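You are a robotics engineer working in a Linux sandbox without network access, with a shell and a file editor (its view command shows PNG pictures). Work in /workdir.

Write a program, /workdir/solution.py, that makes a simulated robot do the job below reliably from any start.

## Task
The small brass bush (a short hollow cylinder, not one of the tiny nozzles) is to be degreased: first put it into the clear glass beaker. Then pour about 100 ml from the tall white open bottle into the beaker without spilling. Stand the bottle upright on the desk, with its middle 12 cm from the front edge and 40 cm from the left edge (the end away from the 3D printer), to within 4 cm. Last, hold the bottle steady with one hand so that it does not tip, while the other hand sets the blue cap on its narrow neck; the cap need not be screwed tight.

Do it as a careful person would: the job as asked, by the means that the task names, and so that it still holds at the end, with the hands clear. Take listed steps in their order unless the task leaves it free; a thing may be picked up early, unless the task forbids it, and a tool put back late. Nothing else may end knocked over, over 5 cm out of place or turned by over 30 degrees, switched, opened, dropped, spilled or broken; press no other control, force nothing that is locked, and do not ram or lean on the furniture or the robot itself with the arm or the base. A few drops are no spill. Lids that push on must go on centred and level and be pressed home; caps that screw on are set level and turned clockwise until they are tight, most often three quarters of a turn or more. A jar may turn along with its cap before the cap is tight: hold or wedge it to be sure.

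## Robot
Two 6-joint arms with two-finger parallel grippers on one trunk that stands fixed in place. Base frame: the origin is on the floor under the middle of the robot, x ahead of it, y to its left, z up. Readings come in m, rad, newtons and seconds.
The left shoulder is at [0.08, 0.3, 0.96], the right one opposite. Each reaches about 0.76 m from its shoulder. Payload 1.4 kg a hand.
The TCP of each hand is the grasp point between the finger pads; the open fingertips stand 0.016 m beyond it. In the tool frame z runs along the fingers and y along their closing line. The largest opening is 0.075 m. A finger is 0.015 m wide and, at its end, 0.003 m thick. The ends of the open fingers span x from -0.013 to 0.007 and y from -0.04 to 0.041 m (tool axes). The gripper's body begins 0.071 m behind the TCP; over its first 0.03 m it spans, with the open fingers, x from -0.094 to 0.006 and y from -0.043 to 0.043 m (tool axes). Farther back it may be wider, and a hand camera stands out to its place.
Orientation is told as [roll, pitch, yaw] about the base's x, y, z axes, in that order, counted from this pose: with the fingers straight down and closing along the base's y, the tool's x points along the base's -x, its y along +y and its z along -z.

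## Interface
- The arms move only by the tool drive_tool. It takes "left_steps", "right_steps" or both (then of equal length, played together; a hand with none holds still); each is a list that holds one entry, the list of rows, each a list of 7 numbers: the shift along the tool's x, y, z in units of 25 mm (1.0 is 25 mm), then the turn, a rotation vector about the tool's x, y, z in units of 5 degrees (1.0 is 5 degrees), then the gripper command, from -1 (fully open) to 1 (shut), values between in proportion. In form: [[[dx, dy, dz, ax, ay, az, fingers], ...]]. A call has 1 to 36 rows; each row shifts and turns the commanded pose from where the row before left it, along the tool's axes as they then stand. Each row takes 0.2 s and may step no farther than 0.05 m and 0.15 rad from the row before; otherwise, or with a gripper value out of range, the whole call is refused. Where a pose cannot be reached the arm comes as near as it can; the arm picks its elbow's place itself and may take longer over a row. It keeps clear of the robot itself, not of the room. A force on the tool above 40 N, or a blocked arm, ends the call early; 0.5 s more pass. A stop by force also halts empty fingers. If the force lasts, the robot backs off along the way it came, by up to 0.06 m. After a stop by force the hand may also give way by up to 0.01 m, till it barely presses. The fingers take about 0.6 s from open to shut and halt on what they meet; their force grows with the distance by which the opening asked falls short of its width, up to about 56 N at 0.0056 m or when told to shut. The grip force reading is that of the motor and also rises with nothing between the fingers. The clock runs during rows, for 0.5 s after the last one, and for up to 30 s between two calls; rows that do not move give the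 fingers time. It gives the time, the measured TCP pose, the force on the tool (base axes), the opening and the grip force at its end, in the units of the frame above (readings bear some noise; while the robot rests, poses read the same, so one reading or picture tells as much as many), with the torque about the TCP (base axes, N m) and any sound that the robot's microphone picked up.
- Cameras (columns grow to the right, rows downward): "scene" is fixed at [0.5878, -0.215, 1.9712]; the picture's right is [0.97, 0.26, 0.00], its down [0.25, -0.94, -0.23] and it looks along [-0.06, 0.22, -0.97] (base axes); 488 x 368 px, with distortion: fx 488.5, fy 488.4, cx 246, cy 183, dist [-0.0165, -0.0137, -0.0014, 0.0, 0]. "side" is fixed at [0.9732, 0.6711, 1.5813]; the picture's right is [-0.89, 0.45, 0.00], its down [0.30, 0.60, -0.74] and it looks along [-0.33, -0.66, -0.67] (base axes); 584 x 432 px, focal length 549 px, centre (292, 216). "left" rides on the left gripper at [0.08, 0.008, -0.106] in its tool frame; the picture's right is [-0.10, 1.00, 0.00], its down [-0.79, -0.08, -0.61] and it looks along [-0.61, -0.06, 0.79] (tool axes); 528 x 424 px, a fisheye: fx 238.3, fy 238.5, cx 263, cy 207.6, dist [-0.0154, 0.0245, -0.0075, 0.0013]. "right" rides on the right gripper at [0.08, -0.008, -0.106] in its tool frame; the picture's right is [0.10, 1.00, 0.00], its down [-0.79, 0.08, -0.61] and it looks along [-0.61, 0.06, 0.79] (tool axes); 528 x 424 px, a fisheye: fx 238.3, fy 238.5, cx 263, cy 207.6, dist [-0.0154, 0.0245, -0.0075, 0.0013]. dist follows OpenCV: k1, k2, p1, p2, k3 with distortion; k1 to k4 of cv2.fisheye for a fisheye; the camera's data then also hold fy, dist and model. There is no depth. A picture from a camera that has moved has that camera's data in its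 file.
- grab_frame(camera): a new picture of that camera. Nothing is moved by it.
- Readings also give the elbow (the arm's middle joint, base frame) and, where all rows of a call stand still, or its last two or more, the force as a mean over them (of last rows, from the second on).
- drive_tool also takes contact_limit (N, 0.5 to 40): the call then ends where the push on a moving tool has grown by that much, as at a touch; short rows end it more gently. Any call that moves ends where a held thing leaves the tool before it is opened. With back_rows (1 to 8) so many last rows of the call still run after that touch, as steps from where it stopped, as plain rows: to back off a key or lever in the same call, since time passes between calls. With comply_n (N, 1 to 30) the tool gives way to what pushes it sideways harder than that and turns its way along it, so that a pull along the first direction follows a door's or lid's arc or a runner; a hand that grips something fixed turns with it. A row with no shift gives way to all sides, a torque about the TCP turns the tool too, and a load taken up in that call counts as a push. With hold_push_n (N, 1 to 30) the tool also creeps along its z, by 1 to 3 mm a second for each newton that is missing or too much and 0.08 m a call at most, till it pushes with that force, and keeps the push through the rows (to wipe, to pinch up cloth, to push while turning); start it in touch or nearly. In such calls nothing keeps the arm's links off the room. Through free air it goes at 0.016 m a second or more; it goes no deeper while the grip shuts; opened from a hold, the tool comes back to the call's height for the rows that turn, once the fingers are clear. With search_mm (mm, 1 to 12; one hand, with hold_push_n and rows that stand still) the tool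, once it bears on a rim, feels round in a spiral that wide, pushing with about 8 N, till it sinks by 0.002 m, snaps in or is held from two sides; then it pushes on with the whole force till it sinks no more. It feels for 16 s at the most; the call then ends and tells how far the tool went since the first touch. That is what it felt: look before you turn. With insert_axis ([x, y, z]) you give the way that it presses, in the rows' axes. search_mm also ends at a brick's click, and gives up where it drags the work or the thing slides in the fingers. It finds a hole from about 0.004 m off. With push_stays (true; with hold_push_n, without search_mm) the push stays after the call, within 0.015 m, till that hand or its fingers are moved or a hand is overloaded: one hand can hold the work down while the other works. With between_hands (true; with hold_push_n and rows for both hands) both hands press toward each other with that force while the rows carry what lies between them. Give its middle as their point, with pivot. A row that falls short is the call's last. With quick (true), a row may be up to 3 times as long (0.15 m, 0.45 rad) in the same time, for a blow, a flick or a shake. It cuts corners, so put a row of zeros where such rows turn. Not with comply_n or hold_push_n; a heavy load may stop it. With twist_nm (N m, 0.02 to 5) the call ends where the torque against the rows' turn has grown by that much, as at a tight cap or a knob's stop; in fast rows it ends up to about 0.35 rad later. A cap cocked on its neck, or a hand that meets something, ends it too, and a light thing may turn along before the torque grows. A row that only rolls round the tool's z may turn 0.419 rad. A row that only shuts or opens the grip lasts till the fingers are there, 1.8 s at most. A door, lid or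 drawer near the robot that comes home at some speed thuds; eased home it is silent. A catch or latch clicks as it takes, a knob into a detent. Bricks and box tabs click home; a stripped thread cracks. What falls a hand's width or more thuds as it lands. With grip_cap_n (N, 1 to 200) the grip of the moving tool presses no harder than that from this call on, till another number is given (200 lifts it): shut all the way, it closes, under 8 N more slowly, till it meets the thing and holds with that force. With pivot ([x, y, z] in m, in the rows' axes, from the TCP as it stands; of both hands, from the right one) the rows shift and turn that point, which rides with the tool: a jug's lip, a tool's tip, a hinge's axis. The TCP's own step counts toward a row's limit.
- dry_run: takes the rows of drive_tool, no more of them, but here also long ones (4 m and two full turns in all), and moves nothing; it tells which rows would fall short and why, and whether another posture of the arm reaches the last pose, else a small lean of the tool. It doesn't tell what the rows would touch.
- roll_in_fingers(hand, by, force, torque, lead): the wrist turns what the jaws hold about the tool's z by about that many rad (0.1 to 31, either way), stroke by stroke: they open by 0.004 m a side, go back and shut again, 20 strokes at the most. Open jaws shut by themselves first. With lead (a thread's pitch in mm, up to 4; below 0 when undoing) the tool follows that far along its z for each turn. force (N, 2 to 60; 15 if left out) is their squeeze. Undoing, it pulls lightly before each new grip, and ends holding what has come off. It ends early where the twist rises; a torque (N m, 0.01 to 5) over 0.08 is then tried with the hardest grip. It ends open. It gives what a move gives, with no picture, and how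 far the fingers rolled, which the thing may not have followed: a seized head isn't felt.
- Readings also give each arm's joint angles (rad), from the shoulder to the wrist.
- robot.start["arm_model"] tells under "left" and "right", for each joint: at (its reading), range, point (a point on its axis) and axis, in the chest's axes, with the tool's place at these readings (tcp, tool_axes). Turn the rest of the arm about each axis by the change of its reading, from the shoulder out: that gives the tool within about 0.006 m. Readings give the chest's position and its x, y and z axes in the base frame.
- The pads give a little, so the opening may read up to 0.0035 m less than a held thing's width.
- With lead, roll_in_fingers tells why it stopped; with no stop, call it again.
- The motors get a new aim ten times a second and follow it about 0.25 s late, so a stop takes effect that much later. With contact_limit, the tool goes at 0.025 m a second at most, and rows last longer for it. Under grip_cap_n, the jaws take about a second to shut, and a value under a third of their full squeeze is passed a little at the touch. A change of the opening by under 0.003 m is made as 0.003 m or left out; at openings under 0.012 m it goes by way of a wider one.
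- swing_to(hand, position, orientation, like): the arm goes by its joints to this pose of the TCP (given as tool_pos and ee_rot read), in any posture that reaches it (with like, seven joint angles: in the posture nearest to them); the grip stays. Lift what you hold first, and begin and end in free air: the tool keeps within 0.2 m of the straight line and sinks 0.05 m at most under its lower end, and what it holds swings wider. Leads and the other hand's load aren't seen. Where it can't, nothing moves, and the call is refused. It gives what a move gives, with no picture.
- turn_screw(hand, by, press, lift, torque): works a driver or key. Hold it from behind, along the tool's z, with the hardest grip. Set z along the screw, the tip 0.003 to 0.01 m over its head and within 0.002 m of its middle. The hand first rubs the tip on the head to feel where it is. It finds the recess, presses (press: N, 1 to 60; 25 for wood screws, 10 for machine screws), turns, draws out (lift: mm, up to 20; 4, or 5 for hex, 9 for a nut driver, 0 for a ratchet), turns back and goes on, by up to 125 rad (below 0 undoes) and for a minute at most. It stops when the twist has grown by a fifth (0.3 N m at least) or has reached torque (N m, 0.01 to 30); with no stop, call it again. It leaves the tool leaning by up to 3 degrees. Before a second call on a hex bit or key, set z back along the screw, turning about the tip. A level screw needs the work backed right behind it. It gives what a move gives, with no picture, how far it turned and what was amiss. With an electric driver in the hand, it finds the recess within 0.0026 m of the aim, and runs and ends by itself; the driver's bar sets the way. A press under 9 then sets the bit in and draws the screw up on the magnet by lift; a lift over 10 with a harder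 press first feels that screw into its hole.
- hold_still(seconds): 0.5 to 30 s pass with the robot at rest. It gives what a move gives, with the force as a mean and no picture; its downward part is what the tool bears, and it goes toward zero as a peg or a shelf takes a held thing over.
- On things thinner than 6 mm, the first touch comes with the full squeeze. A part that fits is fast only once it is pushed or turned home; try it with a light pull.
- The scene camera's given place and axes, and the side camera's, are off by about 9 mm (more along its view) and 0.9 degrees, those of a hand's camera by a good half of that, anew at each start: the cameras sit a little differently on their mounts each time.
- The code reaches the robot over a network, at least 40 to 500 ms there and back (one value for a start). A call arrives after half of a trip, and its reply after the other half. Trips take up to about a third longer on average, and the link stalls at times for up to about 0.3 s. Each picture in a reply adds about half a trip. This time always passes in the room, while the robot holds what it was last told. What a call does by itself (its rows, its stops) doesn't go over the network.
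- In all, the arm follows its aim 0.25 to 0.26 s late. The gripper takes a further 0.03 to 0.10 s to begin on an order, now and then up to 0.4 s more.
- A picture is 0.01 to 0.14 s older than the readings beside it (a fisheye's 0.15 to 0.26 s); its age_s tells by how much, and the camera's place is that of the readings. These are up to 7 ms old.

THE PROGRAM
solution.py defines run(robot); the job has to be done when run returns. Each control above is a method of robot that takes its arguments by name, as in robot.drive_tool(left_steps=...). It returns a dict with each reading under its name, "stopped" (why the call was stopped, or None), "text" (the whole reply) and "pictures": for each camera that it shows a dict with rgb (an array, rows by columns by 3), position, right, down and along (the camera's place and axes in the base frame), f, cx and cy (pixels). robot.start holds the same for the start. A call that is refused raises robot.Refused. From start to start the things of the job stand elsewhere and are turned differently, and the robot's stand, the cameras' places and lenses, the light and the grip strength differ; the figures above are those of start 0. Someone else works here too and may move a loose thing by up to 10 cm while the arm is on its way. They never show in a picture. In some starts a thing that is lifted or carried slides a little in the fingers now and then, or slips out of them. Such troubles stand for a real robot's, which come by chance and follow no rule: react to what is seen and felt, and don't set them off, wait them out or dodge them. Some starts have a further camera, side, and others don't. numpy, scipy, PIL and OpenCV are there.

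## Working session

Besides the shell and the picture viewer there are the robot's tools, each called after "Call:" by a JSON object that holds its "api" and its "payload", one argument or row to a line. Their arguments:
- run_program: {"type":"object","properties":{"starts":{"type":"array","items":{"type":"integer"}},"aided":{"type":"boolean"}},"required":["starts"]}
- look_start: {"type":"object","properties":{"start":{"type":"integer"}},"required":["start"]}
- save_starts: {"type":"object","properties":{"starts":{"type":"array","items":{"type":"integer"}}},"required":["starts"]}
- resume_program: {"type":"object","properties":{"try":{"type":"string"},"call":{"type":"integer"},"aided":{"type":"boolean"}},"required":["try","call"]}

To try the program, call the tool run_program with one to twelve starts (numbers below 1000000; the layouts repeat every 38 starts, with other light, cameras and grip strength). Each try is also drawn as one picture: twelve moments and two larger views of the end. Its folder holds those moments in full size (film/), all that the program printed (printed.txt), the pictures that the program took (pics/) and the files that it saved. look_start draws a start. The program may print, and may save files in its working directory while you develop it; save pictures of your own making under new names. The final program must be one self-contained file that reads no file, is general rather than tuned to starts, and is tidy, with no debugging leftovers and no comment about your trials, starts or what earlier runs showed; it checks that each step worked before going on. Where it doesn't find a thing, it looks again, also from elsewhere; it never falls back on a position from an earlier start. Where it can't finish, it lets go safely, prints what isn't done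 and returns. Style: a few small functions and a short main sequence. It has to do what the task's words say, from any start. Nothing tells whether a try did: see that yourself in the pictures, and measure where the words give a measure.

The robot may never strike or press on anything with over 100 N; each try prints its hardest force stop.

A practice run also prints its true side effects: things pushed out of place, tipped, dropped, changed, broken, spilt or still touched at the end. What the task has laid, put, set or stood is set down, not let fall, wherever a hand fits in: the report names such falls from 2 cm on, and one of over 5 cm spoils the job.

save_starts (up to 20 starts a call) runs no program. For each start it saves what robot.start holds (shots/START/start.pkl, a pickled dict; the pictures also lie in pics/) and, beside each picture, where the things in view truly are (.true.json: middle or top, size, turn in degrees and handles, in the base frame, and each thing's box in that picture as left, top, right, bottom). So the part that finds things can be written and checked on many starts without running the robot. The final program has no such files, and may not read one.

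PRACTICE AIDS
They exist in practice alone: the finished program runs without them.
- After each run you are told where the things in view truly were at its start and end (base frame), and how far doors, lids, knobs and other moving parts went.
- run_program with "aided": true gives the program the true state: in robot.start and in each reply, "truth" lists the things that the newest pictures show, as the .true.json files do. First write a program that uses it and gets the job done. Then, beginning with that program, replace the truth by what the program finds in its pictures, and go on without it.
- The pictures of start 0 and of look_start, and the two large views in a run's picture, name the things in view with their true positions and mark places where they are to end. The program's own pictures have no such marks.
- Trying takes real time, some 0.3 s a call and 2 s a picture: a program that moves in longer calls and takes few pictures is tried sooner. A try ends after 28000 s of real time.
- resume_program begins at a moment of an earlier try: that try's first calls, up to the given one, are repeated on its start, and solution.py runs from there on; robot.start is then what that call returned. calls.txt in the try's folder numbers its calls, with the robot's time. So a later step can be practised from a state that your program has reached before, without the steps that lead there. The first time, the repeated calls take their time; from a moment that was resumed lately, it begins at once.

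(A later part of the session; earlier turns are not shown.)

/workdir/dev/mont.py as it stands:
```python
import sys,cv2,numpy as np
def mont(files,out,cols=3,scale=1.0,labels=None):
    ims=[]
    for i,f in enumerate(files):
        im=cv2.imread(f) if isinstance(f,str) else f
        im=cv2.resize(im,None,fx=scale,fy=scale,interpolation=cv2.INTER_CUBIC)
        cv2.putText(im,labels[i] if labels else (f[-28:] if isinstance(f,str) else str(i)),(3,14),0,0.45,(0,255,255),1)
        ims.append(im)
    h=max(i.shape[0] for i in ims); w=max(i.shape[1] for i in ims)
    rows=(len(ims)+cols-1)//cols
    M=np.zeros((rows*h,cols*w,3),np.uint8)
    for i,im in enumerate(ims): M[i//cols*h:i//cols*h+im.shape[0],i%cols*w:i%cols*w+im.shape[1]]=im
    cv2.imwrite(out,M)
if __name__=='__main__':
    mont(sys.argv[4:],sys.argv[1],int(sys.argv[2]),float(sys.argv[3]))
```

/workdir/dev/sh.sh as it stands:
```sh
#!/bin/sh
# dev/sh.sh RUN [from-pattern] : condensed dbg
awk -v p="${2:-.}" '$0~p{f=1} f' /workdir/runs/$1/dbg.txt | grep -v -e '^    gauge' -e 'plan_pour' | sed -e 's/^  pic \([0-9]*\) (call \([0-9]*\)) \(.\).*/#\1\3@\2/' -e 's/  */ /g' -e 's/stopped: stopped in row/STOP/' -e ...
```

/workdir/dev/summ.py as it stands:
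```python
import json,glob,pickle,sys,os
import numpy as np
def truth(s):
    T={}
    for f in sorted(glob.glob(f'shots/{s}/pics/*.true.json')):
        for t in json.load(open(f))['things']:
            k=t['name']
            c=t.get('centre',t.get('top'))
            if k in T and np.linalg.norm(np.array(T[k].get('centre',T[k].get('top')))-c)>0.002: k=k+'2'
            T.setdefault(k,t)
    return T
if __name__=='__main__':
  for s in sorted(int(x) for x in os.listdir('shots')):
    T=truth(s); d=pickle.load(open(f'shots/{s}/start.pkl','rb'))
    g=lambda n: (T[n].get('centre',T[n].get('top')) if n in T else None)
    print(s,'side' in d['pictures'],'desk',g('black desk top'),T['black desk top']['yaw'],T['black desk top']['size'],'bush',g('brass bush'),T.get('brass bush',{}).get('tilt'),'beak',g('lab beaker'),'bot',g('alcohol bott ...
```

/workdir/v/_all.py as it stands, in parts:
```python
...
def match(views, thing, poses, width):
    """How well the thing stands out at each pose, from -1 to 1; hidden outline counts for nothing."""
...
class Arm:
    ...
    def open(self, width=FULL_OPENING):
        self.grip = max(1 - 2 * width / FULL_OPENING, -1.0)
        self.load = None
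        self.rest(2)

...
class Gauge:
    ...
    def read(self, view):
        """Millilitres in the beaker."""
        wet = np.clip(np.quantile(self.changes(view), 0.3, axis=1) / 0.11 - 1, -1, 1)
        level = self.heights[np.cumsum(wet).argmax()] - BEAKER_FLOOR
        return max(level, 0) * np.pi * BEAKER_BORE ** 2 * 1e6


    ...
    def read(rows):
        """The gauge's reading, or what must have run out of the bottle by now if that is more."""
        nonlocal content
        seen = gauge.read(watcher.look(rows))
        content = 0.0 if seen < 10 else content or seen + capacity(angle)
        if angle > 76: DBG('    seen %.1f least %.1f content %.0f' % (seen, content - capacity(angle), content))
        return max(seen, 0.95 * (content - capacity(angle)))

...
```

Call:
{"api": "run_program", "payload": {
  "starts": [926603,125425,757006,680190],
  "aided": true
}}

```text
start 926603: the program ran to its end; ended at 423 s after 292 calls; force stops 0; side effects: none; picture: runs/033_start926603/film.png
truly, at the start (base frame, m): brass bush middle [0.639, 0.094, 0.758], turned 24.0 degrees; lab beaker middle [0.461, -0.085, 0.797], turned 39.0 degrees; alcohol bottle middle [0.274, -0.185, 0.827], turned -88.0 degrees; black desk top top [0.45, -0.13, 0.75], turned -90.0 degrees; alcohol bottle cap middle [0.337, -0.07, 0.758], turned -90.0 degrees; printed test tower middle [0.436, -0.388, 0.871], turned -82.0 degrees; spray button middle [0.378, -0.44, 0.858], slid to -0.0 (shut 0.0, open 0.004); pencil middle [0.377, -0.374, 0.754], turned -108.0 degrees; brass nozzle middle [0.416, -0.222, 0.757], turned -115.0 degrees; right box flap middle [0.498, 0.423, 0.862], turned to 246.0 degrees (shut 0.0, open 255.0); nozzle packet middle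 [0.418, -0.202, 0.757], turned -140.0 degrees; brass nozzle middle [0.425, -0.205, 0.757], turned -140.0 degrees; spray bottle middle [0.378, -0.44, 0.798], turned -142.0 degrees; brass nozzle middle [0.443, -0.2, 0.757], turned -165.0 degrees; rubber grommet middle [0.28, 0.373, 0.753], turned 0.0 degrees; bowl middle [0.562, -0.303, 0.783], turned -90.0 degrees
truly, at the end (base frame, m): brass bush middle [0.449, -0.069, 0.762], turned 52.0 degrees; lab beaker middle [0.461, -0.085, 0.797], turned 39.0 degrees; alcohol bottle middle [0.273, -0.148, 0.827], turned -72.0 degrees; black desk top top [0.45, -0.13, 0.75], turned -90.0 degrees; alcohol bottle cap middle [0.273, -0.148, 0.903], turned -87.0 degrees; spray button middle [0.378, -0.44, 0.858], slid to -0.0 (shut 0.0, open 0.004); printed test tower middle [0.436, -0.388, 0.871], turned -82.0 degrees; print head lead middle [0.416, -0.559, 1.046]; sticky note middle [0.212, -0.334, 0.754], its own corners [[0.171, -0.3, 0.753], [0.177, -0.375, 0.753], [0.252, -0.369, 0.754], [0.246, -0.294, 0.754]], 100% lying open; sticky note pad middle [0.211, -0.335, 0.751], turned -85.0 degrees; spray bottle middle [0.378, -0.44, 0.798], turned -142.0 degrees; rubber grommet middle [0.28, 0.373, 0.753], turned 0.0 degrees; pencil middle [0.377, -0.374, 0.754], turned -108.0 degrees; right box flap middle [0.498, 0.423, 0.862], turned to 246.0 degrees (shut 0.0, open 255.0); pennant key tag middle [0.308, 0.158, 0.753], turned -137.0 degrees; wire bag middle [0.426, 0.522, 0.827], turned -90.0 degrees
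truly, parts that move: spray button slides from 0 (shut) to 4 (open) mm: -0 at the start, -0 to -0 on the way, -0 at the end; right box flap turns from 0 (shut) to 255 (open) degrees: 246 at the start, 246 to 246 on the way, 246 at the end; taped box flap turns from 0 (shut) to 255 (open) degrees: 238 at the start, 238 to 238 on the way, 238 at the end; gantry end stop slides from 0 (shut) to 2 (open) mm: -0 at the start, -0 to -0 on the way, -0 at the end; print head slides from 0 (shut) to 170 (open) mm: 0 at the start, 0 to 0 on the way, 0 at the end
Poured about 91 ml.
The job is done.

start 125425: the program ran to its end; ended at 126 s after 62 calls; force stops 0; side effects: none; picture: runs/033_start125425/film.png
truly, at the start (base frame, m): brass bush middle [0.77, 0.174, 0.758], turned 84.0 degrees; lab beaker middle [0.678, 0.072, 0.797], turned -10.0 degrees; alcohol bottle middle [0.527, -0.076, 0.827], turned -9.0 degrees; black desk top top [0.75, -0.03, 0.75], turned -90.0 degrees; alcohol bottle cap middle [0.52, 0.077, 0.758], turned -90.0 degrees; sticky note middle [0.512, -0.234, 0.754], its own corners [[0.471, -0.2, 0.753], [0.477, -0.275, 0.753], [0.552, -0.269, 0.754], [0.546, -0.194, 0.754]], 100% lying open; sticky note pad middle [0.511, -0.235, 0.751], turned -85.0 degrees; spray cap middle [0.506, -0.478, 0.764], turned -90.0 degrees; pennant key tag middle [0.608, 0.258, 0.753], turned -137.0 degrees; rubber grommet middle [0.58, 0.473, 0.753], turned 0.0 degrees; spray button middle [0.678, -0.34, 0.858], slid to -0.0 (shut 0.0, open 0.004); spray bottle middle [0.678, -0.34, 0.798], turned -142.0 degrees; pencil middle [0.677, -0.274, 0.754], turned -108.0 degrees; pennant key tag middle [0.7, 0.237, 0.753], turned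 -142.0 degrees; printed test tower middle [0.736, -0.288, 0.871], turned -82.0 degrees; print head middle [0.688, -0.528, 0.925], slid to 0.0 (shut 0.0, open 0.17)
truly, at the end (base frame, m): brass bush middle [0.746, 0.099, 0.758], turned 73.0 degrees; lab beaker middle [0.678, 0.072, 0.797], turned -10.0 degrees; alcohol bottle middle [0.527, -0.076, 0.827], turned -9.0 degrees; black desk top top [0.75, -0.03, 0.75], turned -90.0 degrees; alcohol bottle cap middle [0.52, 0.077, 0.758], turned -90.0 degrees; sticky note middle [0.512, -0.234, 0.754], its own corners [[0.471, -0.2, 0.753], [0.477, -0.275, 0.753], [0.552, -0.269, 0.754], [0.546, -0.194, 0.754]], 100% lying open; sticky note pad middle [0.511, -0.235, 0.751], turned -85.0 degrees; spray cap middle [0.506, -0.478, 0.764], turned -90.0 degrees; rubber grommet middle [0.58, 0.473, 0.753], turned 0.0 degrees; spray button middle [0.678, -0.34, 0.858], slid to -0.0 (shut 0.0, open 0.004); pennant key tag middle [0.608, 0.258, 0.753], turned -137.0 degrees
truly, parts that move: spray button slides from 0 (shut) to 4 (open) mm: -0 at the start, -0 to -0 on the way, -0 at the end; print head slides from 0 (shut) to 170 (open) mm: 0 at the start, 0 to 0 on the way, 0 at the end; gantry end stop slides from 0 (shut) to 2 (open) mm: -0 at the start, -0 to -0 on the way, -0 at the end; right box flap turns from 0 (shut) to 255 (open) degrees: 246 at the start, 246 to 246 on the way, 246 at the end
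Setback: the brass bush is not reached.
Setback: the brass bush is not where it was.
Stopped: the bush is out of reach. Not done: put the bush into the beaker; pour 100 ml into the beaker; stand the bottle at its place; set the cap on the bottle.

start 757006: the program ran to its end; ended at 718 s after 427 calls; force stops 0; side effects: none; picture: runs/033_start757006/film.png
truly, at the start (base frame, m): brass bush middle [0.715, -0.087, 0.758], turned -162.0 degrees; lab beaker middle [0.475, -0.045, 0.797], turned 28.0 degrees; alcohol bottle middle [0.479, -0.252, 0.827], turned -172.0 degrees; black desk top top [0.65, -0.13, 0.75], turned -90.0 degrees; alcohol bottle cap middle [0.42, -0.131, 0.758], turned -90.0 degrees; sticky note middle [0.412, -0.334, 0.754], its own corners [[0.371, -0.3, 0.753], [0.377, -0.375, 0.753], [0.452, -0.369, 0.754], [0.446, -0.294, 0.754]], 100% lying open; sticky note pad middle [0.411, -0.335, 0.751], turned -85.0 degrees; rubber grommet middle [0.48, 0.373, 0.753], turned 0.0 degrees; pennant key tag middle [0.508, 0.158, 0.753], turned -137.0 degrees; spray button middle [0.578, -0.44, 0.858], slid to -0.0 (shut 0.0, open 0.004); pencil middle [0.577, -0.374, 0.754], turned -108.0 degrees; spray bottle middle [0.578, -0.44, 0.798], turned -142.0 degrees; printed test tower middle [0.636, -0.388, 0.871], turned -82.0 degrees; nozzle packet middle [0.618, -0.202, 0.757], turned -140.0 degrees; pennant key tag middle [0.6, 0.137, 0.753], turned -142.0 degrees; spray cap middle [0.406, -0.578, 0.764], turned -90.0 degrees
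truly, at the end (base frame, m): brass bush middle [0.489, -0.062, 0.762], turned -86.0 degrees; lab beaker middle [0.475, -0.045, 0.797], turned 28.0 degrees; alcohol bottle middle [0.475, -0.143, 0.827], turned -106.0 degrees; black desk top top [0.65, -0.13, 0.75], turned -90.0 degrees; alcohol bottle cap middle [0.475, -0.143, 0.903], turned 173.0 degrees; sticky note middle [0.412, -0.334, 0.754], its own corners [[0.371, -0.3, 0.753], [0.377, -0.375, 0.753], [0.452, -0.369, 0.754], [0.446, -0.294, 0.754]], 100% lying open; sticky note pad middle [0.411, -0.335, 0.751], turned -85.0 degrees; rubber grommet middle [0.48, 0.373, 0.753], turned 0.0 degrees; spray button middle [0.578, -0.44, 0.858], slid to -0.0 (shut 0.0, open 0.004); spray cap middle [0.406, -0.578, 0.764], turned -90.0 degrees; taped box flap middle [0.523, 0.587, 0.878], turned to 238.0 degrees (shut 0.0, open 255.0); pennant key tag middle [0.508, 0.158, 0.753], turned -137.0 degrees; spray bottle middle [0.578, -0.44, 0.798], turned -142.0 degrees; printed test tower middle [0.636, -0.388, 0.871], turned -82.0 degrees; print head lead middle [0.616, -0.559, 1.046]; pencil middle [0.577, -0.374, 0.754], turned -108.0 degrees
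truly, parts that move: spray button slides from 0 (shut) to 4 (open) mm: -0 at the start, -0 to -0 on the way, -0 at the end; gantry end stop slides from 0 (shut) to 2 (open) mm: -0 at the start, -0 to -0 on the way, -0 at the end; head end stop slides from 0 (shut) to 2 (open) mm: -0 at the start, -0 to -0 on the way, -0 at the end; taped box flap turns from 0 (shut) to 255 (open) degrees: 238 at the start, 238 to 238 on the way, 238 at the end; right box flap turns from 0 (shut) to 255 (open) degrees: 246 at the start, 246 to 246 on the way, 246 at the end
Poured about 120 ml.
Setback: the bottle is not reached.
Setback: the bottle is not reached.
The job is done.

start 680190: the program ran to its end; ended at 490 s after 328 calls; force stops 0; side effects: none; picture: runs/033_start680190/film.png
truly, at the start (base frame, m): brass bush middle [0.655, 0.182, 0.758], turned -68.0 degrees; lab beaker middle [0.611, 0.086, 0.797], turned 8.0 degrees; alcohol bottle middle [0.562, -0.111, 0.827], turned -15.0 degrees; black desk top top [0.7, -0.03, 0.75], turned -90.0 degrees; alcohol bottle cap middle [0.47, 0.002, 0.758], turned -90.0 degrees; sticky note middle [0.462, -0.234, 0.754], its own corners [[0.421, -0.2, 0.753], [0.427, -0.275, 0.753], [0.502, -0.269, 0.754], [0.496, -0.194, 0.754]], 100% lying open; sticky note pad middle [0.461, -0.235, 0.751], turned -85.0 degrees; pennant key tag middle [0.558, 0.258, 0.753], turned -137.0 degrees; spray cap middle [0.456, -0.478, 0.764], turned -90.0 degrees; spray button middle [0.628, -0.34, 0.858], slid to -0.0 (shut 0.0, open 0.004); spray bottle middle [0.628, -0.34, 0.798], turned -142.0 degrees; rubber grommet middle [0.53, 0.473, 0.753], turned 0.0 degrees; pencil middle [0.627, -0.274, 0.754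], turned -108.0 degrees; printed test tower middle [0.686, -0.288, 0.871], turned -82.0 degrees; pennant key tag middle [0.65, 0.237, 0.753], turned -142.0 degrees; head end stop middle [0.655, -0.481, 0.942], slid to -0.0 (shut 0.0, open 0.002)
truly, at the end (base frame, m): brass bush middle [0.593, 0.088, 0.762], turned 85.0 degrees; lab beaker middle [0.611, 0.086, 0.797], turned 8.0 degrees; alcohol bottle middle [0.533, -0.062, 0.827], turned -13.0 degrees; black desk top top [0.7, -0.03, 0.75], turned -90.0 degrees; alcohol bottle cap middle [0.533, -0.062, 0.903], turned -39.0 degrees; sticky note middle [0.462, -0.234, 0.754], its own corners [[0.421, -0.2, 0.753], [0.427, -0.275, 0.753], [0.502, -0.269, 0.754], [0.496, -0.194, 0.754]], 100% lying open; sticky note pad middle [0.461, -0.235, 0.751], turned -85.0 degrees; spray cap middle [0.456, -0.478, 0.764], turned -90.0 degrees; spray button middle [0.628, -0.34, 0.858], slid to -0.0 (shut 0.0, open 0.004); rubber grommet middle [0.53, 0.473, 0.753], turned 0.0 degrees; pennant key tag middle [0.558, 0.258, 0.753], turned -137.0 degrees; spray bottle middle [0.628, -0.34, 0.798], turned -142.0 degrees; print head middle [0.638, -0.528, 0.925], slid to 0.0 (shut 0.0, open 0.17)
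truly, parts that move: spray button slides from 0 (shut) to 4 (open) mm: -0 at the start, -0 to -0 on the way, -0 at the end; head end stop slides from 0 (shut) to 2 (open) mm: -0 at the start, -0 to -0 on the way, -0 at the end; print head slides from 0 (shut) to 170 (open) mm: 0 at the start, 0 to 0 on the way, 0 at the end; gantry end stop slides from 0 (shut) to 2 (open) mm: -0 at the start, -0 to -0 on the way, -0 at the end; right box flap turns from 0 (shut) to 255 (open) degrees: 246 at the start, 246 to 246 on the way, 246 at the end; taped box flap turns from 0 (shut) to 255 (open) degrees: 238 at the start, 238 to 238 on the way, 238 at the end; printer power switch turns from -12 (shut) to 12 (open) degrees: -12 at the start, -12 to -12 on the way, -12 at the end
  [call 113 drive_tool stopped: stopped in row 8 (right hand): the held thing left the tool; the commanded pose is now the measured one]
Setback: the bottle has left the fingers.
Poured about 98 ml.
Setback: the bottle is not where it was.
The job is done.
```

```bash
cd /workdir && cp dev/final_v2.py solution.py; grep -E "pour |poured|seen " runs/033_start757006/dbg.txt | paste - - | cut -c1-120 | head -30; echo; sh dev/sh.sh 033_start125425 plan_bush | head -30
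```

```text
  plan_pour 0.07 [80 -10] 0.0 0.0	  plan_pour 0.08 [90 -10] 0.0 0.0
  plan_pour 0.07 [70 -10] 0.0 0.0	  plan_pour 0.13 [90 -10] 0.012 0.0
  plan_pour 0.08 [-80 20] 0.0 0.0	  plan_pour 0.09 [-90 20] 0.0 0.0
  plan_pour 0.08 [-70 20] 0.0 0.0	  plan_pour 0.19 [-90 20] 0.012 0.0
  plan_pour 0.07 [90 -10] 0.0 0.0	    seen 0.0 least -248.9 content 0
  pour 77.5 true 75.9 ml 0.0 rate 0.0 t 265.2 [-0.4 3.1 2.3]	    seen 0.0 least -217.3 content 0
  pour 80.0 true 78.5 ml 0.0 rate 0.0 t 267.8 [-3 2.8 -2.1]	    seen 0.0 least -185.0 content 0
  pour 82.5 true 80.5 ml 0.0 rate 0.0 t 269.6 [-1.9 1.7 -2.9]	    seen 0.0 least -152.9 content 0
  pour 85.0 true 83.2 ml 0.0 rate 0.0 t 272.2 [-2 3.3 -1.5]	    seen 0.0 least -121.5 content 0
  pour 87.5 true 85.6 ml 0.0 rate 0.0 t 274.8 [-2.9 4.6 -0.7]	    seen 10.6 least 10.6 content 102
  pour 90.0 true 88.0 ml 10.6 rate 4.1 t 277.4 [0.2 5.6 -0.3]	    seen 30.0 least 27.5 content 102
  pour 91.5 true 89.8 ml 30.0 rate 10.2 t 279.3 [0.1 3.4 0.5]	    seen 52.0 least 43.4 content 102
  pour 93.0 true 91.3 ml 52.0 rate 11.6 t 281.2 [-2.3 2.5 -1.4]	    seen 73.2 least 50.5 content 102
  pour 93.7 true 92.1 ml 73.2 rate 10.6 t 283.2 [-2.1 2.5 -0.7]	    seen 81.1 least 50.5 content 102
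  pour 93.7 true 92.3 ml 81.1 rate 3.8 t 285.3 [1.4 5.5 -0.5]	    seen 82.0 least 55.2 content 102
  pour 94.2 true 92.9 ml 82.0 rate 0.5 t 287.2 [-1.5 3.4 -1.3]	    seen 85.5 least 63.1 content 102
  pour 95.1 true 93.8 ml 85.5 rate 1.9 t 289.1 [-0.7 1.5 -0.7]	    seen 111.9 least 67.7 content 102
  pour 95.6 true 94.5 ml 111.9 rate 13.2 t 291.1 [-1.2 2.1 -0.4]	    seen 119.9 least 67.7 content 102
  poured 119.87218008669913	

 plan_bush 0.56 left 0.03 yaw,tilt,roll [-20 59 30] z 0.0234 elbow [72 55 41]
#10l@41  watch brass bush 1.0 0.81 [-6.9 -2.3 -0]
#11l@46  glance brass bush 1.0 0.75 [0.1 -0.3 1.1] elbow 74.0
 at [-0.5 -0.7 0.5]
 TRUE MOVE brass bush [-24 -75 0] [0.746 0.099 0.758] 0
#12l@53  glance brass bush 0.0 0.0 None elbow 57.0
SETBACK the brass bush is not reached
 plan_drop 0.02 [0 50] 0.008 depth 0.002
 plan_drop 0.17 [0 70] 0.0 depth -0.006
 plan_bush 0.56 left 0.03 yaw,tilt,roll [-20 59 30] z 0.0234 elbow [62 51 43]
#13l@60  find brass bush 0.01 1.0 [-0.027 -0.072 0]
 watch brass bush 1.0 0.71 [-24.1 -73.9 0.6]
 MOVED brass bush [-0.024 -0.074 0.001]
SETBACK the brass bush is not where it was
 plan_drop 0.01 [0 50] 0.004 depth 0.002
 plan_drop 0.17 [0 70] 0.0 depth -0.006
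TROUBLE the bush is out of reach
```

```bash
cd /workdir && sh dev/sh.sh 033_start757006 poured | head -90
```

```text
 poured 119.87218008669913
 aside -0.16 0.44 0.38 0.04 [-14 4 154 -47 -4 1]
 plan_steady 0.53 (array([70, 85]), np.float64(0.104))
 plan_cap 0.04 left tilt 48.0
#45l@184  watch cap 1.0 0.93 [8 -0.3 0.1]
#46l@188  glance cap 1.0 0.96 [2.4 -0.3 -1.1] elbow 59.0
 at [-0.1 0.4 -0.3]
#47l@194  glance cap 0.94 0.74 [2.6 0.6 -0.9] elbow 62.0
 at [0.3 0.1 -0.3]
 land [1 -1.5 -2] elbow 62.0
 land [1 -1.7 -2]
 landed [1 -1.7 -2]
 grasped 0.0321
 aside -0.16 0.44 0.38 0.04 [-14 4 154 -46 -4 1]
 corner [0.35 0.251 0.75] [0.347 0.253 0.75]
 true bottle est-true [-4.5 -2.1 11.6] tilt 5
#48r@206  hold [3.2 -0.9 10.1] [0.4 -5.6 -0.7] 0.49
 above [1.1 -0.1 5.1]
 land [3.7 0.3 -0.7] elbow 136.0
 land [2.9 1.6 -0.6]
 down [2.9 1.6 4.4]
 opened [2.8 1.7 4.3]
#49r@221  watch bottle 0.57 0.73 [3.1 -1 1.9]
 plan_steady 0.57 (array([81, 80]), np.float64(0.091))
 plan_steady 0.57 (array([81, 80]), np.float64(0.091))
#50r@228  watch bottle 0.48 0.65 [-0.1 -1.8 1.2]
#51r@232  glance bottle 0.51 0.63 [-0.3 -1.4 0.4] elbow 100.0
 at [0.6 -0.9 0.6]
#52r@239  glance bottle 0.39 0.39 None elbow 111.0
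SETBACK the bottle is not reached
 plan_steady 0.57 (array([80, 80]), np.float64(0.091))
 plan_steady 0.57 (array([80, 80]), np.float64(0.091))
#53r@246  watch bottle 0.5 0.67 [-0.5 -1.2 0.1]
#54r@249  glance bottle 0.53 0.69 [-0.5 -0.1 0.5] elbow 99.0
 at [-0.6 -1 -0.5]
#55r@254  glance bottle 0.42 0.32 None elbow 112.0
SETBACK the bottle is not reached
 plan_steady 0.57 (array([80, 80]), np.float64(0.091))
 plan_steady 0.57 (array([80, 80]), np.float64(0.091))
#56r@262  watch bottle 0.48 0.66 [-0.4 -0.7 1]
#57r@266  glance bottle 0.5 0.62 [-0.4 0.2 0.8] elbow 100.0
 at [-0.5 -0.9 1.3]
#58r@275  glance bottle 0.41 0.58 [0.8 0.6 0.4] elbow 111.0
 at [-0.7 -0.4 -1]
 forward [0.02 -1 -0]
 true cap est-true [4.7 4.2 0.1] tilt 1 cap-neck [-7 -6 30.5] 0
#59l@284  hold [1.4 -3.5 0.3] [0.5 1 -0.6] 0.75
 true cap est-true [1.2 4.4 -1.2] tilt 1 cap-neck [-7 -6 29.5] 0
#60l@286  neck [3.3 6.6 -0.4] 0.63 cap off [-6.7 -5.8 29.2] elbow 45.0
 true cap est-true [2.3 5.6 -0.6] tilt 1 cap-neck [-2 -1 15.5] 0
#61l@290  neck [1.5 1.7 0.8] 0.67 cap off [-2.1 -1.4 15] elbow 53.0
 true cap est-true [2.5 5.4 -0.1] tilt 1 cap-neck [1 0 7.5] 0
#62l@296  neck [-0.6 0.2 -0.2] 0.66 cap off [1.6 -0.7 7.7] elbow 53.0
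 true cap est-true [0.9 4.4 -0.7] tilt 1 cap-neck [0 2 -1.5] 0
#63l@299  neck [-0.5 -0.4 -0.5] 0.6 cap off [-0.6 0.7 -1.4] elbow 57.0
 hold [-0.7 0.3 -0.7] [-0.8 -0.3 1] 0.56
 gap [-0.3 0.7 -0.4]
 true cap est-true [1.3 4.9 -1.5] tilt 1 cap-neck [0 1 -0.5] 0
#64l@302  neck [-0.1 -0.2 -0.3] 0.62 cap off [-0.1 0.5 -0.9] elbow 57.0
 hold [1 0.5 -1.9] [-0.7 3.3 0.9] 0.52
 gap [0.2 2.6 -0.5]
 true cap est-true [0.8 4.3 -0.9] tilt 1 cap-neck [1 1 -0.5] 0
#65l@305  neck [-0.6 -0.6 -0.3] 0.61 cap off [1 0.5 0] elbow 57.0
 hold [-0.7 -0 1.7] [-0 2.7 0] 0.44
 gap [1.1 -1.3 -0.6]
 true cap est-true [0.8 3.5 -1.6] tilt 1 cap-neck [1 1 1.5] 0
#66l@308  neck [-0.4 0.1 -0] 0.63 cap off [1.2 -0.4 1.3] elbow 57.0
 hold [-1.1 0.4 1.8] [-0.8 2 1] 0.48
 gap [1.7 -2.4 1.1]
 true cap est-true [-0.5 3.4 -1.5] tilt 1 cap-neck [2 -1 4.5] 0
#67l@311  neck [-1.3 -0.7 -0.3] 0.63 cap off [2.1 -1.7 4.8] elbow 54.0
 hold [-1.3 -0.6 2.5] [-0.1 1.9 0.1] 0.49
 gap [1.6 -4.4 4.2]
 true cap est-true [-0.2 3.6 -2] tilt 1 cap-neck [0 -3 4.5] 0
#68l@314  neck [0.2 -0.1 -0.1] 0.62 cap off [0.2 -3.4 4.4] elbow 54.0
 hold [-0.5 -0.3 1.2] [-0.4 2.5 0.5] 0.5
 gap [-0 -4.7 4.1]
 true cap est-true [-0.3 3.3 -1.8] tilt 1 cap-neck [0 -3 2.5] 0
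#69l@317  neck [0 -0.1 0.3] 0.64 cap off [0.1 -3.5 2.2] elbow 55.0
 hold [0.3 -0.2 -0.2] [-1.1 3.3 1.4] 0.48
 gap [-0.1 -3.1 2.2]
 true cap est-true [-0.5 3.3 -1.3] tilt 1 cap-neck [0 -3 1.5] 0
#70l@320  neck [0 -0 -0.1] 0.65 cap off [-0.1 -3.6 1.8] elbow 55.0
 hold [-0.3 -0.1 0.1] [-1.3 2.1 1.6] 0.46
 gap [-0.2 -3.9 2]
 true cap est-true [-0.3 2.8 -1.1] tilt 1 cap-neck [1 -6 -0.5] 0
#71l@323  neck [0.1 0.4 -0] 0.6 cap off [1 -7.4 0.1] elbow 53.0
 hold [1.4 0.1 0] [-1.4 6.5 1.7] 0.52
 gap [1 -6.5 -1]
 true cap est-true [-0.4 3.7 -1] tilt 1 cap-neck [1 -7 -0.5] 0
```

```bash
cd /workdir && grep -H "TRUE MOVE" runs/0{17,18,19,2,3}*/dbg.txt 2>/dev/null | awk -F'[][]' '{split($2,a," "); if (a[1]*a[1]+a[2]*a[2]>2500 && a[3]==0) print}' | cut -c1-130 | head -40; echo; cat dev/t44.py | head -50; cat dev/feas.py | head -30
```

```text
runs/017_start54/dbg.txt:  TRUE MOVE brass bush [87 15 0] [0.804 -0.017 0.758] 0
runs/018_start73/dbg.txt:  TRUE MOVE brass bush [80 3 0] [0.782 0.041 0.758] 0
runs/021_start129/dbg.txt:  TRUE MOVE brass bush [61 -73 0] [0.818 0.152 0.758] 0
runs/022_start141/dbg.txt:  TRUE MOVE brass bush [-67 50 0] [0.634 0.154 0.758] 0
runs/022_start150/dbg.txt:  TRUE MOVE brass bush [21 -49 0] [0.627 0.046 0.758] 0
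runs/022_start151/dbg.txt:  TRUE MOVE brass bush [-69 21 0] [0.649 0.073 0.758] 0
runs/023_start165/dbg.txt:  TRUE MOVE brass bush [-48 35 0] [0.691 0.087 0.758] 0
runs/024_start177/dbg.txt:  TRUE MOVE brass bush [-22 -56 0] [0.748 0.118 0.758] 0
runs/024_start187/dbg.txt:  TRUE MOVE brass bush [67 1 0] [0.769 0.039 0.758] 0
runs/024_start73/dbg.txt:  TRUE MOVE brass bush [22 68 0] [0.724 0.106 0.758] 0
runs/025_start68/dbg.txt:  TRUE MOVE brass bush [93 3 0] [0.846 0.112 0.758] 0
runs/026_start146/dbg.txt:  TRUE MOVE brass bush [83 63 0] [0.848 0.188 0.758] 90
runs/026_start178/dbg.txt:  TRUE MOVE brass bush [-93 34 0] [0.626 0.154 0.758] 0
runs/033_start125425/dbg.txt:  TRUE MOVE brass bush [-24 -75 0] [0.746 0.099 0.758] 0
runs/033_start680190/dbg.txt:  TRUE MOVE bottle [-11 -116 0] [0.551 -0.227 0.827] 0

# Monte Carlo: bush moved at random; fault of the best grasp with and without the beaker in the way
from feas import *
import off
def seterr(a,deg):
    e=np.zeros(18); e[3]=radians(deg)
    e[15:]=place(skeleton(a.base,a.home)[1]-arm_model(a.base,a.home,e)[1]); a.errors=e; a.joints=a.joints_for(park(a))
off.plan_drop=lambda s,a:(0,None)
off.choose=lambda o,c:(min(x[0] for x in o),np.eye(4)[None],o[0][2],0)
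off.DBG=lambda *a,**k:F.append(a[1]) if 'plan_bush' in a[0] else 0
def fault(S):
    try: off.plan_bush(S)
    except Exception as e: print(e)
    return F[-1]
F=[]; R=[]; rng=np.random.default_rng(int(sys.argv[1]))
for n in range(38):
    S,arms=fake(n); b0=S.spots[BUSH].copy()
    for k in range(6):
        for a in arms: seterr(a,rng.choice([-1,1])*rng.uniform(0,6))
        while True:
            p=b0+(k>0)*place(turn(Z,rng.uniform(0,6.3))@shift(X*rng.uniform(.06,.1)))
            if all(norm(p-q)>t.radius+.025 for t,q in S.spots.items() if t is not BUSH) and p[0]<S.corner[0]+.58 or not k: break
        S.spots[BUSH]=p; f=g=fault(S)
        if f>.5: q=S.spots.pop(BEAKER); g=fault(S); S.spots[BEAKER]=q
        R.append((n,k,min(norm((p-a.base)[:2]) for a in arms),f,g))
np.save('/tmp/mc%s.npy'%sys.argv[1],R)
from off import *
class FR:
    def __init__(s,n): s.start=pickle.load(open(f'shots/{n}/start.pkl','rb'))
def park(arm): return shift([.27,.33*arm.side,1.03])@pointing(0,radians(12))
def fake(n):
    r=FR(n); arms=[Arm(r,h) for h in('left','right')]; S=Scene(arms)
    for a in arms: a.joints=a.joints_for(park(a))
    S.corner=np.array(truth(n)['black desk top']['top'])+[-.3,.38,0]; S.spots={t:tfoot(n,t) for t in NAMES}
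    return S,arms
```

```bash
cd /workdir && python3 - <<'E'
import cv2,numpy as np,glob
d='runs/032_start926603/film/'
ims=[cv2.imread(d+f) for f in ('00_0s.png','09_345s.png','10_425s.png','11_517s.png')]
print(ims[0].shape)
h,w=ims[0].shape[:2]
t=[cv2.resize(i[int(h*.5):int(h*.95),int(w*.25):int(w*.65)],None,fx=300/(w*.4),fy=300/(w*.4),interpolation=cv2.INTER_CUBIC) for i in ims]
P=[cv2.imread('runs/032_start926603/pics/%s.png'%n)[::-1,::-1] for n in ('221_right','236_left','268_left','284_left')]
P=[cv2.resize(p,(t[0].shape[1],t[0].shape[0])) for p in P]
cv2.imwrite('v/a.png',np.vstack([np.hstack(t),np.hstack(P)]))
E
ls runs/032_start926603/pics | head -8; grep -n grab runs/032_start926603/calls.txt | sed -n '44,56p' | tr '\n' ' '
```

```text
(400, 640, 3)
000_left.json
000_left.png
000_right.json
000_right.png
000_scene.json
000_scene.png
000_side.json
000_side.png
190:190 292.4 s grab_frame 204:204 317.7 s grab_frame 219:219 334.6 s grab_frame 233:233 365.3 s grab_frame 240:240 371.6 s grab_frame 249:249 380.3 s grab_frame 262:262 397.7 s grab_frame 264:264 398.8 s grab_frame 270:270 403.2 s grab_frame 276:276 407.3 s grab_frame 279:279 410.7 s grab_frame 282:282 412.8 s grab_frame 285:285 415.0 s grab_frame 
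```

View /workdir/v/a.png

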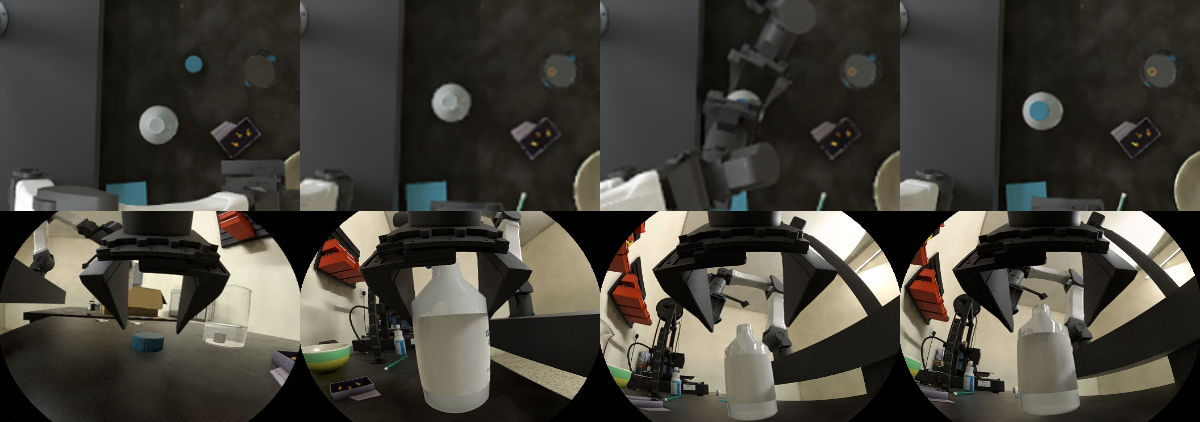

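```bash
cd /workdir
cat > dev/t61.py <<'E'
import glob,re,sys
for d in sorted(sum([glob.glob('runs/%s_*'%r) for r in sys.argv[1:]],[])):
    try: L=open(d+'/dbg.txt').read().split('\n')
    except: continue
    out=[];seen=None
    for l in L:
        m=re.match(r'\s+seen ([\d.]+)',l)
        if m: seen=float(m[1])
        m=re.match(r'\s+pour ([\d.]+) true ([\d.]+) ml ([\d.]+)',l)
        if m and float(m[3])>0: out.append('%s:%d'%(m[1],seen if seen is not None else float(m[3])))
        if l.startswith('  poured'): out.append('=%d'%seen)
    if out: print(d[5:8],d[14:],' '.join(out))
E
python3 dev/t61.py 022 023 028 033 | cut -c1-170; cat dev/level2.py dev/level4.py
```

```text
022 138 85.0:11 86.5:30 88.0:50 89.3:58 90.6:78 91.0:98 =101
022 139 87.5:12 89.0:30 90.5:54 91.4:71 92.0:79 92.8:90 92.9:105 =113
022 141 85.0:19 86.5:39 88.0:49 89.3:66 89.9:84 89.9:97 =106
022 142 85.0:10 86.5:30 88.0:50 89.4:67 90.1:75 91.0:101 =110
022 143 85.0:14 86.5:33 88.0:52 89.3:70 89.9:97 =92
022 145 85.0:8 86.5:24 88.0:44 89.3:67 89.6:77 90.1:89 =90
022 146 85.0:0 87.5:22 89.0:46 90.0:69 90.7:78 91.3:87 91.5:101 =111
022 147 90.0:30 91.2:53 91.8:63 92.7:77 92.7:92 =104
022 148 85.0:1 87.5:29 89.0:52 90.1:71 90.6:88 90.6:103 =109
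022 150 90.0:26 91.5:45 92.9:67 93.1:79 93.5:88 93.7:99 =98
022 151 87.5:17 89.0:41 90.1:54 91.4:71 91.8:87 =95
022 157 87.5:8 89.0:45 90.3:66 91.1:80 91.7:92 91.8:104 =113
023 152 87.5:30 89.0:41 90.5:59 91.4:74 91.9:92 =101
023 153 87.5:30 89.0:46 90.5:66 90.9:84 =95
023 154 85.0:19 86.5:35 88.0:50 89.0:68 89.6:83 89.6:93 =94
023 155 85.0:19 86.5:32 88.0:56 89.0:67 90.0:81 90.3:103 =100
023 158 87.5:22 89.0:40 90.5:63 91.2:74 92.0:96 =100
023 159 85.0:15 86.5:24 88.0:46 89.4:68 90.0:82 90.3:93 =106
023 161 87.5:24 89.0:45 90.0:60 90.8:77 90.9:91 =100
023 163 85.0:9 86.5:32 88.0:51 89.2:64 90.2:84 90.2:93 =98
023 165 85.0:6 86.5:19 88.0:33 89.5:54 90.4:68 91.0:86 =88 89.8:87 90.7:97 =95
023 166 90.0:21 91.5:37 93.0:60 93.5:75 94.0:85 94.3:101 =108
023 168 85.0:0 87.5:30 89.0:52 90.5:72 91.2:91 =104
023 178 85.0:23 86.5:30 88.0:52 88.7:64 89.9:83 89.9:100 =98
028 238 87.5:1 90.0:25 91.5:50 92.3:67 92.9:77 93.5:87 93.7:109 =110
028 243 85.0:10 86.5:31 88.0:53 89.2:73 89.6:90 =98
028 250 85.0:2 87.5:16 89.0:45 89.4:59 90.4:74 90.8:93 =89 89.6:89 90.4:96 =96
028 253 87.5:19 89.0:35 90.5:55 91.7:74 91.9:85 92.2:100 =109
028 258 85.0:7 86.5:23 88.0:37 89.5:50 90.9:72 91.7:83 92.2:101 =102
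028 263 85.0:33 85.8:46 87.3:60 88.2:74 88.6:82 89.0:96 =103
033 680190 92.5:21 93.9:43 93.9:60 93.9:71 94.0:76 94.5:81 94.9:86 94.9:91 94.9:98 =97
033 757006 90.0:10 91.5:30 93.0:52 93.7:73 93.7:81 94.2:82 95.1:85 95.6:111 =119
033 926603 85.0:0 87.5:10 89.0:37 89.0:54 89.3:61 90.2:74 90.2:88 =90
# python3 dev/level2.py RUN.. : unwraps the beaker's wall (angle x height) before/after the pour -> v/unw.pkl
from off import *
import json
from PIL import Image
def load(f):
    p=json.load(open(f)); p['rgb']=np.array(Image.open(f[:-4]+'png').convert('RGB')); return p
out={}
for d in sorted(sum((glob.glob('runs/%s_*'%r) for r in sys.argv[1:]),[])):
    s=int(d.split('start')[1]); F=[f for f in sorted(glob.glob(d+'/pics/*.json')) if 'left' in f or 'right' in f]; J=[json.load(open(f)) for f in F]
    said=[l for l in open(d+'/printed.txt') if 'Poured' in l]
    if not said: continue
    best=(0,0,0)
    for i in range(len(F)):
        same=[k for k in range(i,len(F)) if norm(np.subtract(J[k]['position'],J[i]['position']))<.0025 and F[k][-9:]==F[i][-9:] and k-i<45]
        if len(same)>best[0]: best=(len(same),same)
    same=best[1]; h='left' if 'left' in F[same[0]] else 'right'; st=pickle.load(open(f'shots/{s%38}/start.pkl','rb')); arm=FakeArm(h,st)
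    V=[View(arm,load(F[k]),.075) for k in same]; v1=V[-1]
    C=v1.camera; C2=shift(place(C))@turn(manh(v1))@shift(-place(C))@C
    class W(View): camera=C2
    for v in V: v.__class__=W
    foot=tfoot(s,BEAKER); f,sc=search([V[4]],BEAKER,foot[:2]-.03,foot[:2]+.03,4); pose,_,share=measure(V[3:7],BEAKER,shift(f),.02,.01,spans=(8,5,3,2))
    out[d[5:]]=dict(said=float(said[0].split()[2]),C=C2,pose=pose,share=share,rgb=[np.uint8(v.rgb.clip(0,255)) for v in V],raw=[F[k] for k in same],lens=(v1.focal,v1.centre,v1.lens))
    print(d[5:],len(same),round(sc,2),round(share,2),said[0].split()[2])
pickle.dump(out,open('v/unw.pkl','wb'))
# level of the surface from its near and far edge (difference to the empty beaker)
from level3 import *
hs=np.arange(.02,.05,.0001); T=[]; rows=[]
for k,e in D.items():
    b,a=raw(e,[-1]),raw(e,range(2,6)); d=np.log(b+6)-np.log(a+6); d=cv2.GaussianBlur(d,(0,0),.5); res=[]
    for angs in (np.linspace(-.9,.9,90),np.pi+np.linspace(-.9,.9,90)):
        u=unwrap(e,d,.032,angs,hs); g=norm(u[12:]-u[:-12],axis=-1); prof=np.median(g,1); res.append(1e3*hs[6:-6][prof.argmax()])
    rows.append((k,e['said'],*res,e['share']))
ref=[r for r in rows if r[0].startswith('031')][0]
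for k,said,n,f,sh in rows: print('%-16s said %3d near %.1f far %.1f -> %3.0f %3.0f  fit %.2f'%(k,said,n,f,104+(n-ref[2])*3.3,104+(f-ref[3])*3.3,sh))
```

```bash
cd /workdir && cat dev/off.py; sed -n 1,40p dev/t4.py; grep -n -E "beaker |poured" runs/033_start757006/dbg.txt; grep -n -B1 -E "seen " runs/033_start757006/dbg.txt | grep pic | awk '{print $3}' | tr '\n' ' '
```

```text
# offline helpers: load program parts and logs
import sys,pickle,glob,os,time
os.chdir('/workdir'); sys.path.insert(0,'dev')
_src=''.join(open(f).read() for f in sorted(glob.glob('dev/src/*.py')))
open('v/_all.py','w').write(_src); exec(compile(_src,'v/_all.py','exec'))
DBG=lambda *a,**k:None
from mont import mont
from summ import truth
np.set_printoptions(formatter={'float':lambda x:'%5.1f'%x},linewidth=220)
NAMES={BUSH:'brass bush',BEAKER:'lab beaker',BOTTLE:'alcohol bottle',CAP:'alcohol bottle cap'}
def tfoot(s,th): return np.r_[truth(s%38)[NAMES[th]]['centre'][:2],.75]
def gam(im,g=0.7): return (255*(np.clip(im,0,255)/255.)**g).astype(np.uint8)[...,::-1].copy()
class FakeArm:
    def __init__(s,name,st):
        s.name=name; s.base=np.array([.06,.3 if name=='left' else -.3,.96]); s.errors=np.zeros(18); s.tips=[]
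        T=shift(st[name+'_tool_pos'])@turn(Rotation.from_euler('xyz',st[name+'_ee_rot']).as_rotvec())@turn(Y,np.pi)
        s.mount=inv(T)@camera_pose(st['pictures'][name])
def loadviews(run):
    log=pickle.load(open(glob.glob(f'runs/{run}/log.pkl')[0],'rb')); st=log[0][2]
    arms={h:FakeArm(h,st) for h in('left','right')}; V=[]; last=st
    for n,k,r in log:
        if n=='grab_frame': h=k['camera']; V.append(View(arms[h],r['pictures'][h],last[h+'_grip_width']))
        elif 'left_tool_pos' in r: last=r
    return list(arms.values()),V
def draw(v,items=(),mask=True,z=2):
    im=cv2.resize(gam(v.rgb),None,fx=z,fy=z,interpolation=cv2.INTER_CUBIC)
    if mask:
        c,_=cv2.findContours(np.uint8(v.free>.5),cv2.RETR_LIST,cv2.CHAIN_APPROX_SIMPLE); cv2.polylines(im,[x*z for x in c],True,(255,0,255))
    for th,pose in items:
        for u in silhouette(v,th,pose,8)[1]: cv2.circle(im,np.round((u+.5)*z-.5).astype(int).tolist(),0,(0,0,255))
    return im[::-1,::-1].copy()
def manh(v):
    n,mid,sig=v.lines; R=v.camera[:3,:3]; n=n@R.T; mid=mid@R.T; best=np.zeros(3)
    for step,k in((0.025,6),(0.008,3),(0.002,3)):
        G=best+step*np.stack(grid(*[np.arange(-k,k+1)]*3),-1); Rs=turn(G)[:,:3,:3]
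        e=(np.abs(np.einsum('kij,nj->kni',Rs,n))/np.sqrt(1.05-np.einsum('kij,nj->kni',Rs,mid)**2)).min(2)
        sc=(np.exp(-0.5*e**2/(sig**2+(step/2)**2))/sig).sum(1); best=G[sc.argmax()]
    return best
from pours import *
rows=[]
for run in sys.argv[1:]:
    V,foot=pour_views(run); G=Gauge(V[0],foot)
    C=np.array([G.changes(v) for v in V[1:]]); ml=[G.read(v) for v in V[1:]]
    print(run,' '.join('%.0f:%.0f'%(v.ang,m) for v,m in zip(V[1:],ml)))
    im=cv2.cvtColor(cv2.resize(np.uint8(np.clip(C[:,::-1].transpose(1,0,2).reshape(C.shape[1],-1)*800,0,255)),(1500,180),interpolation=cv2.INTER_AREA),cv2.COLOR_GRAY2BGR)
    for i,m in enumerate(ml):
        y=int(180*(1-(m/3526+.015)/.086)); cv2.line(im,(int(i*1500/len(ml)),y),(int((i+.4)*1500/len(ml)),y),(0,0,255))
    rows.append(im)
cv2.imwrite('v/a.png',np.vstack(rows))
11:bottle 0.95 cap 0.96 brass bush 0.95 beaker 0.82 [0.35 0.251 0.75] [3, 3]
29:    watch beaker 0.92 0.46 [1.7 3.1 -1.5]
31:    glance beaker 0.89 0.5 [-1.2 -0.6 2] elbow 81.0
69:    watch beaker 0.66 0.73 [-3.1 -6.4 -0.9]
74:  beaker 0.72 0.74 [-2.6 -7.9 -4.4]
124:  poured 119.87218008669913
31 32 33 34 35 36 37 38 39 40 41 42 43 44 
```

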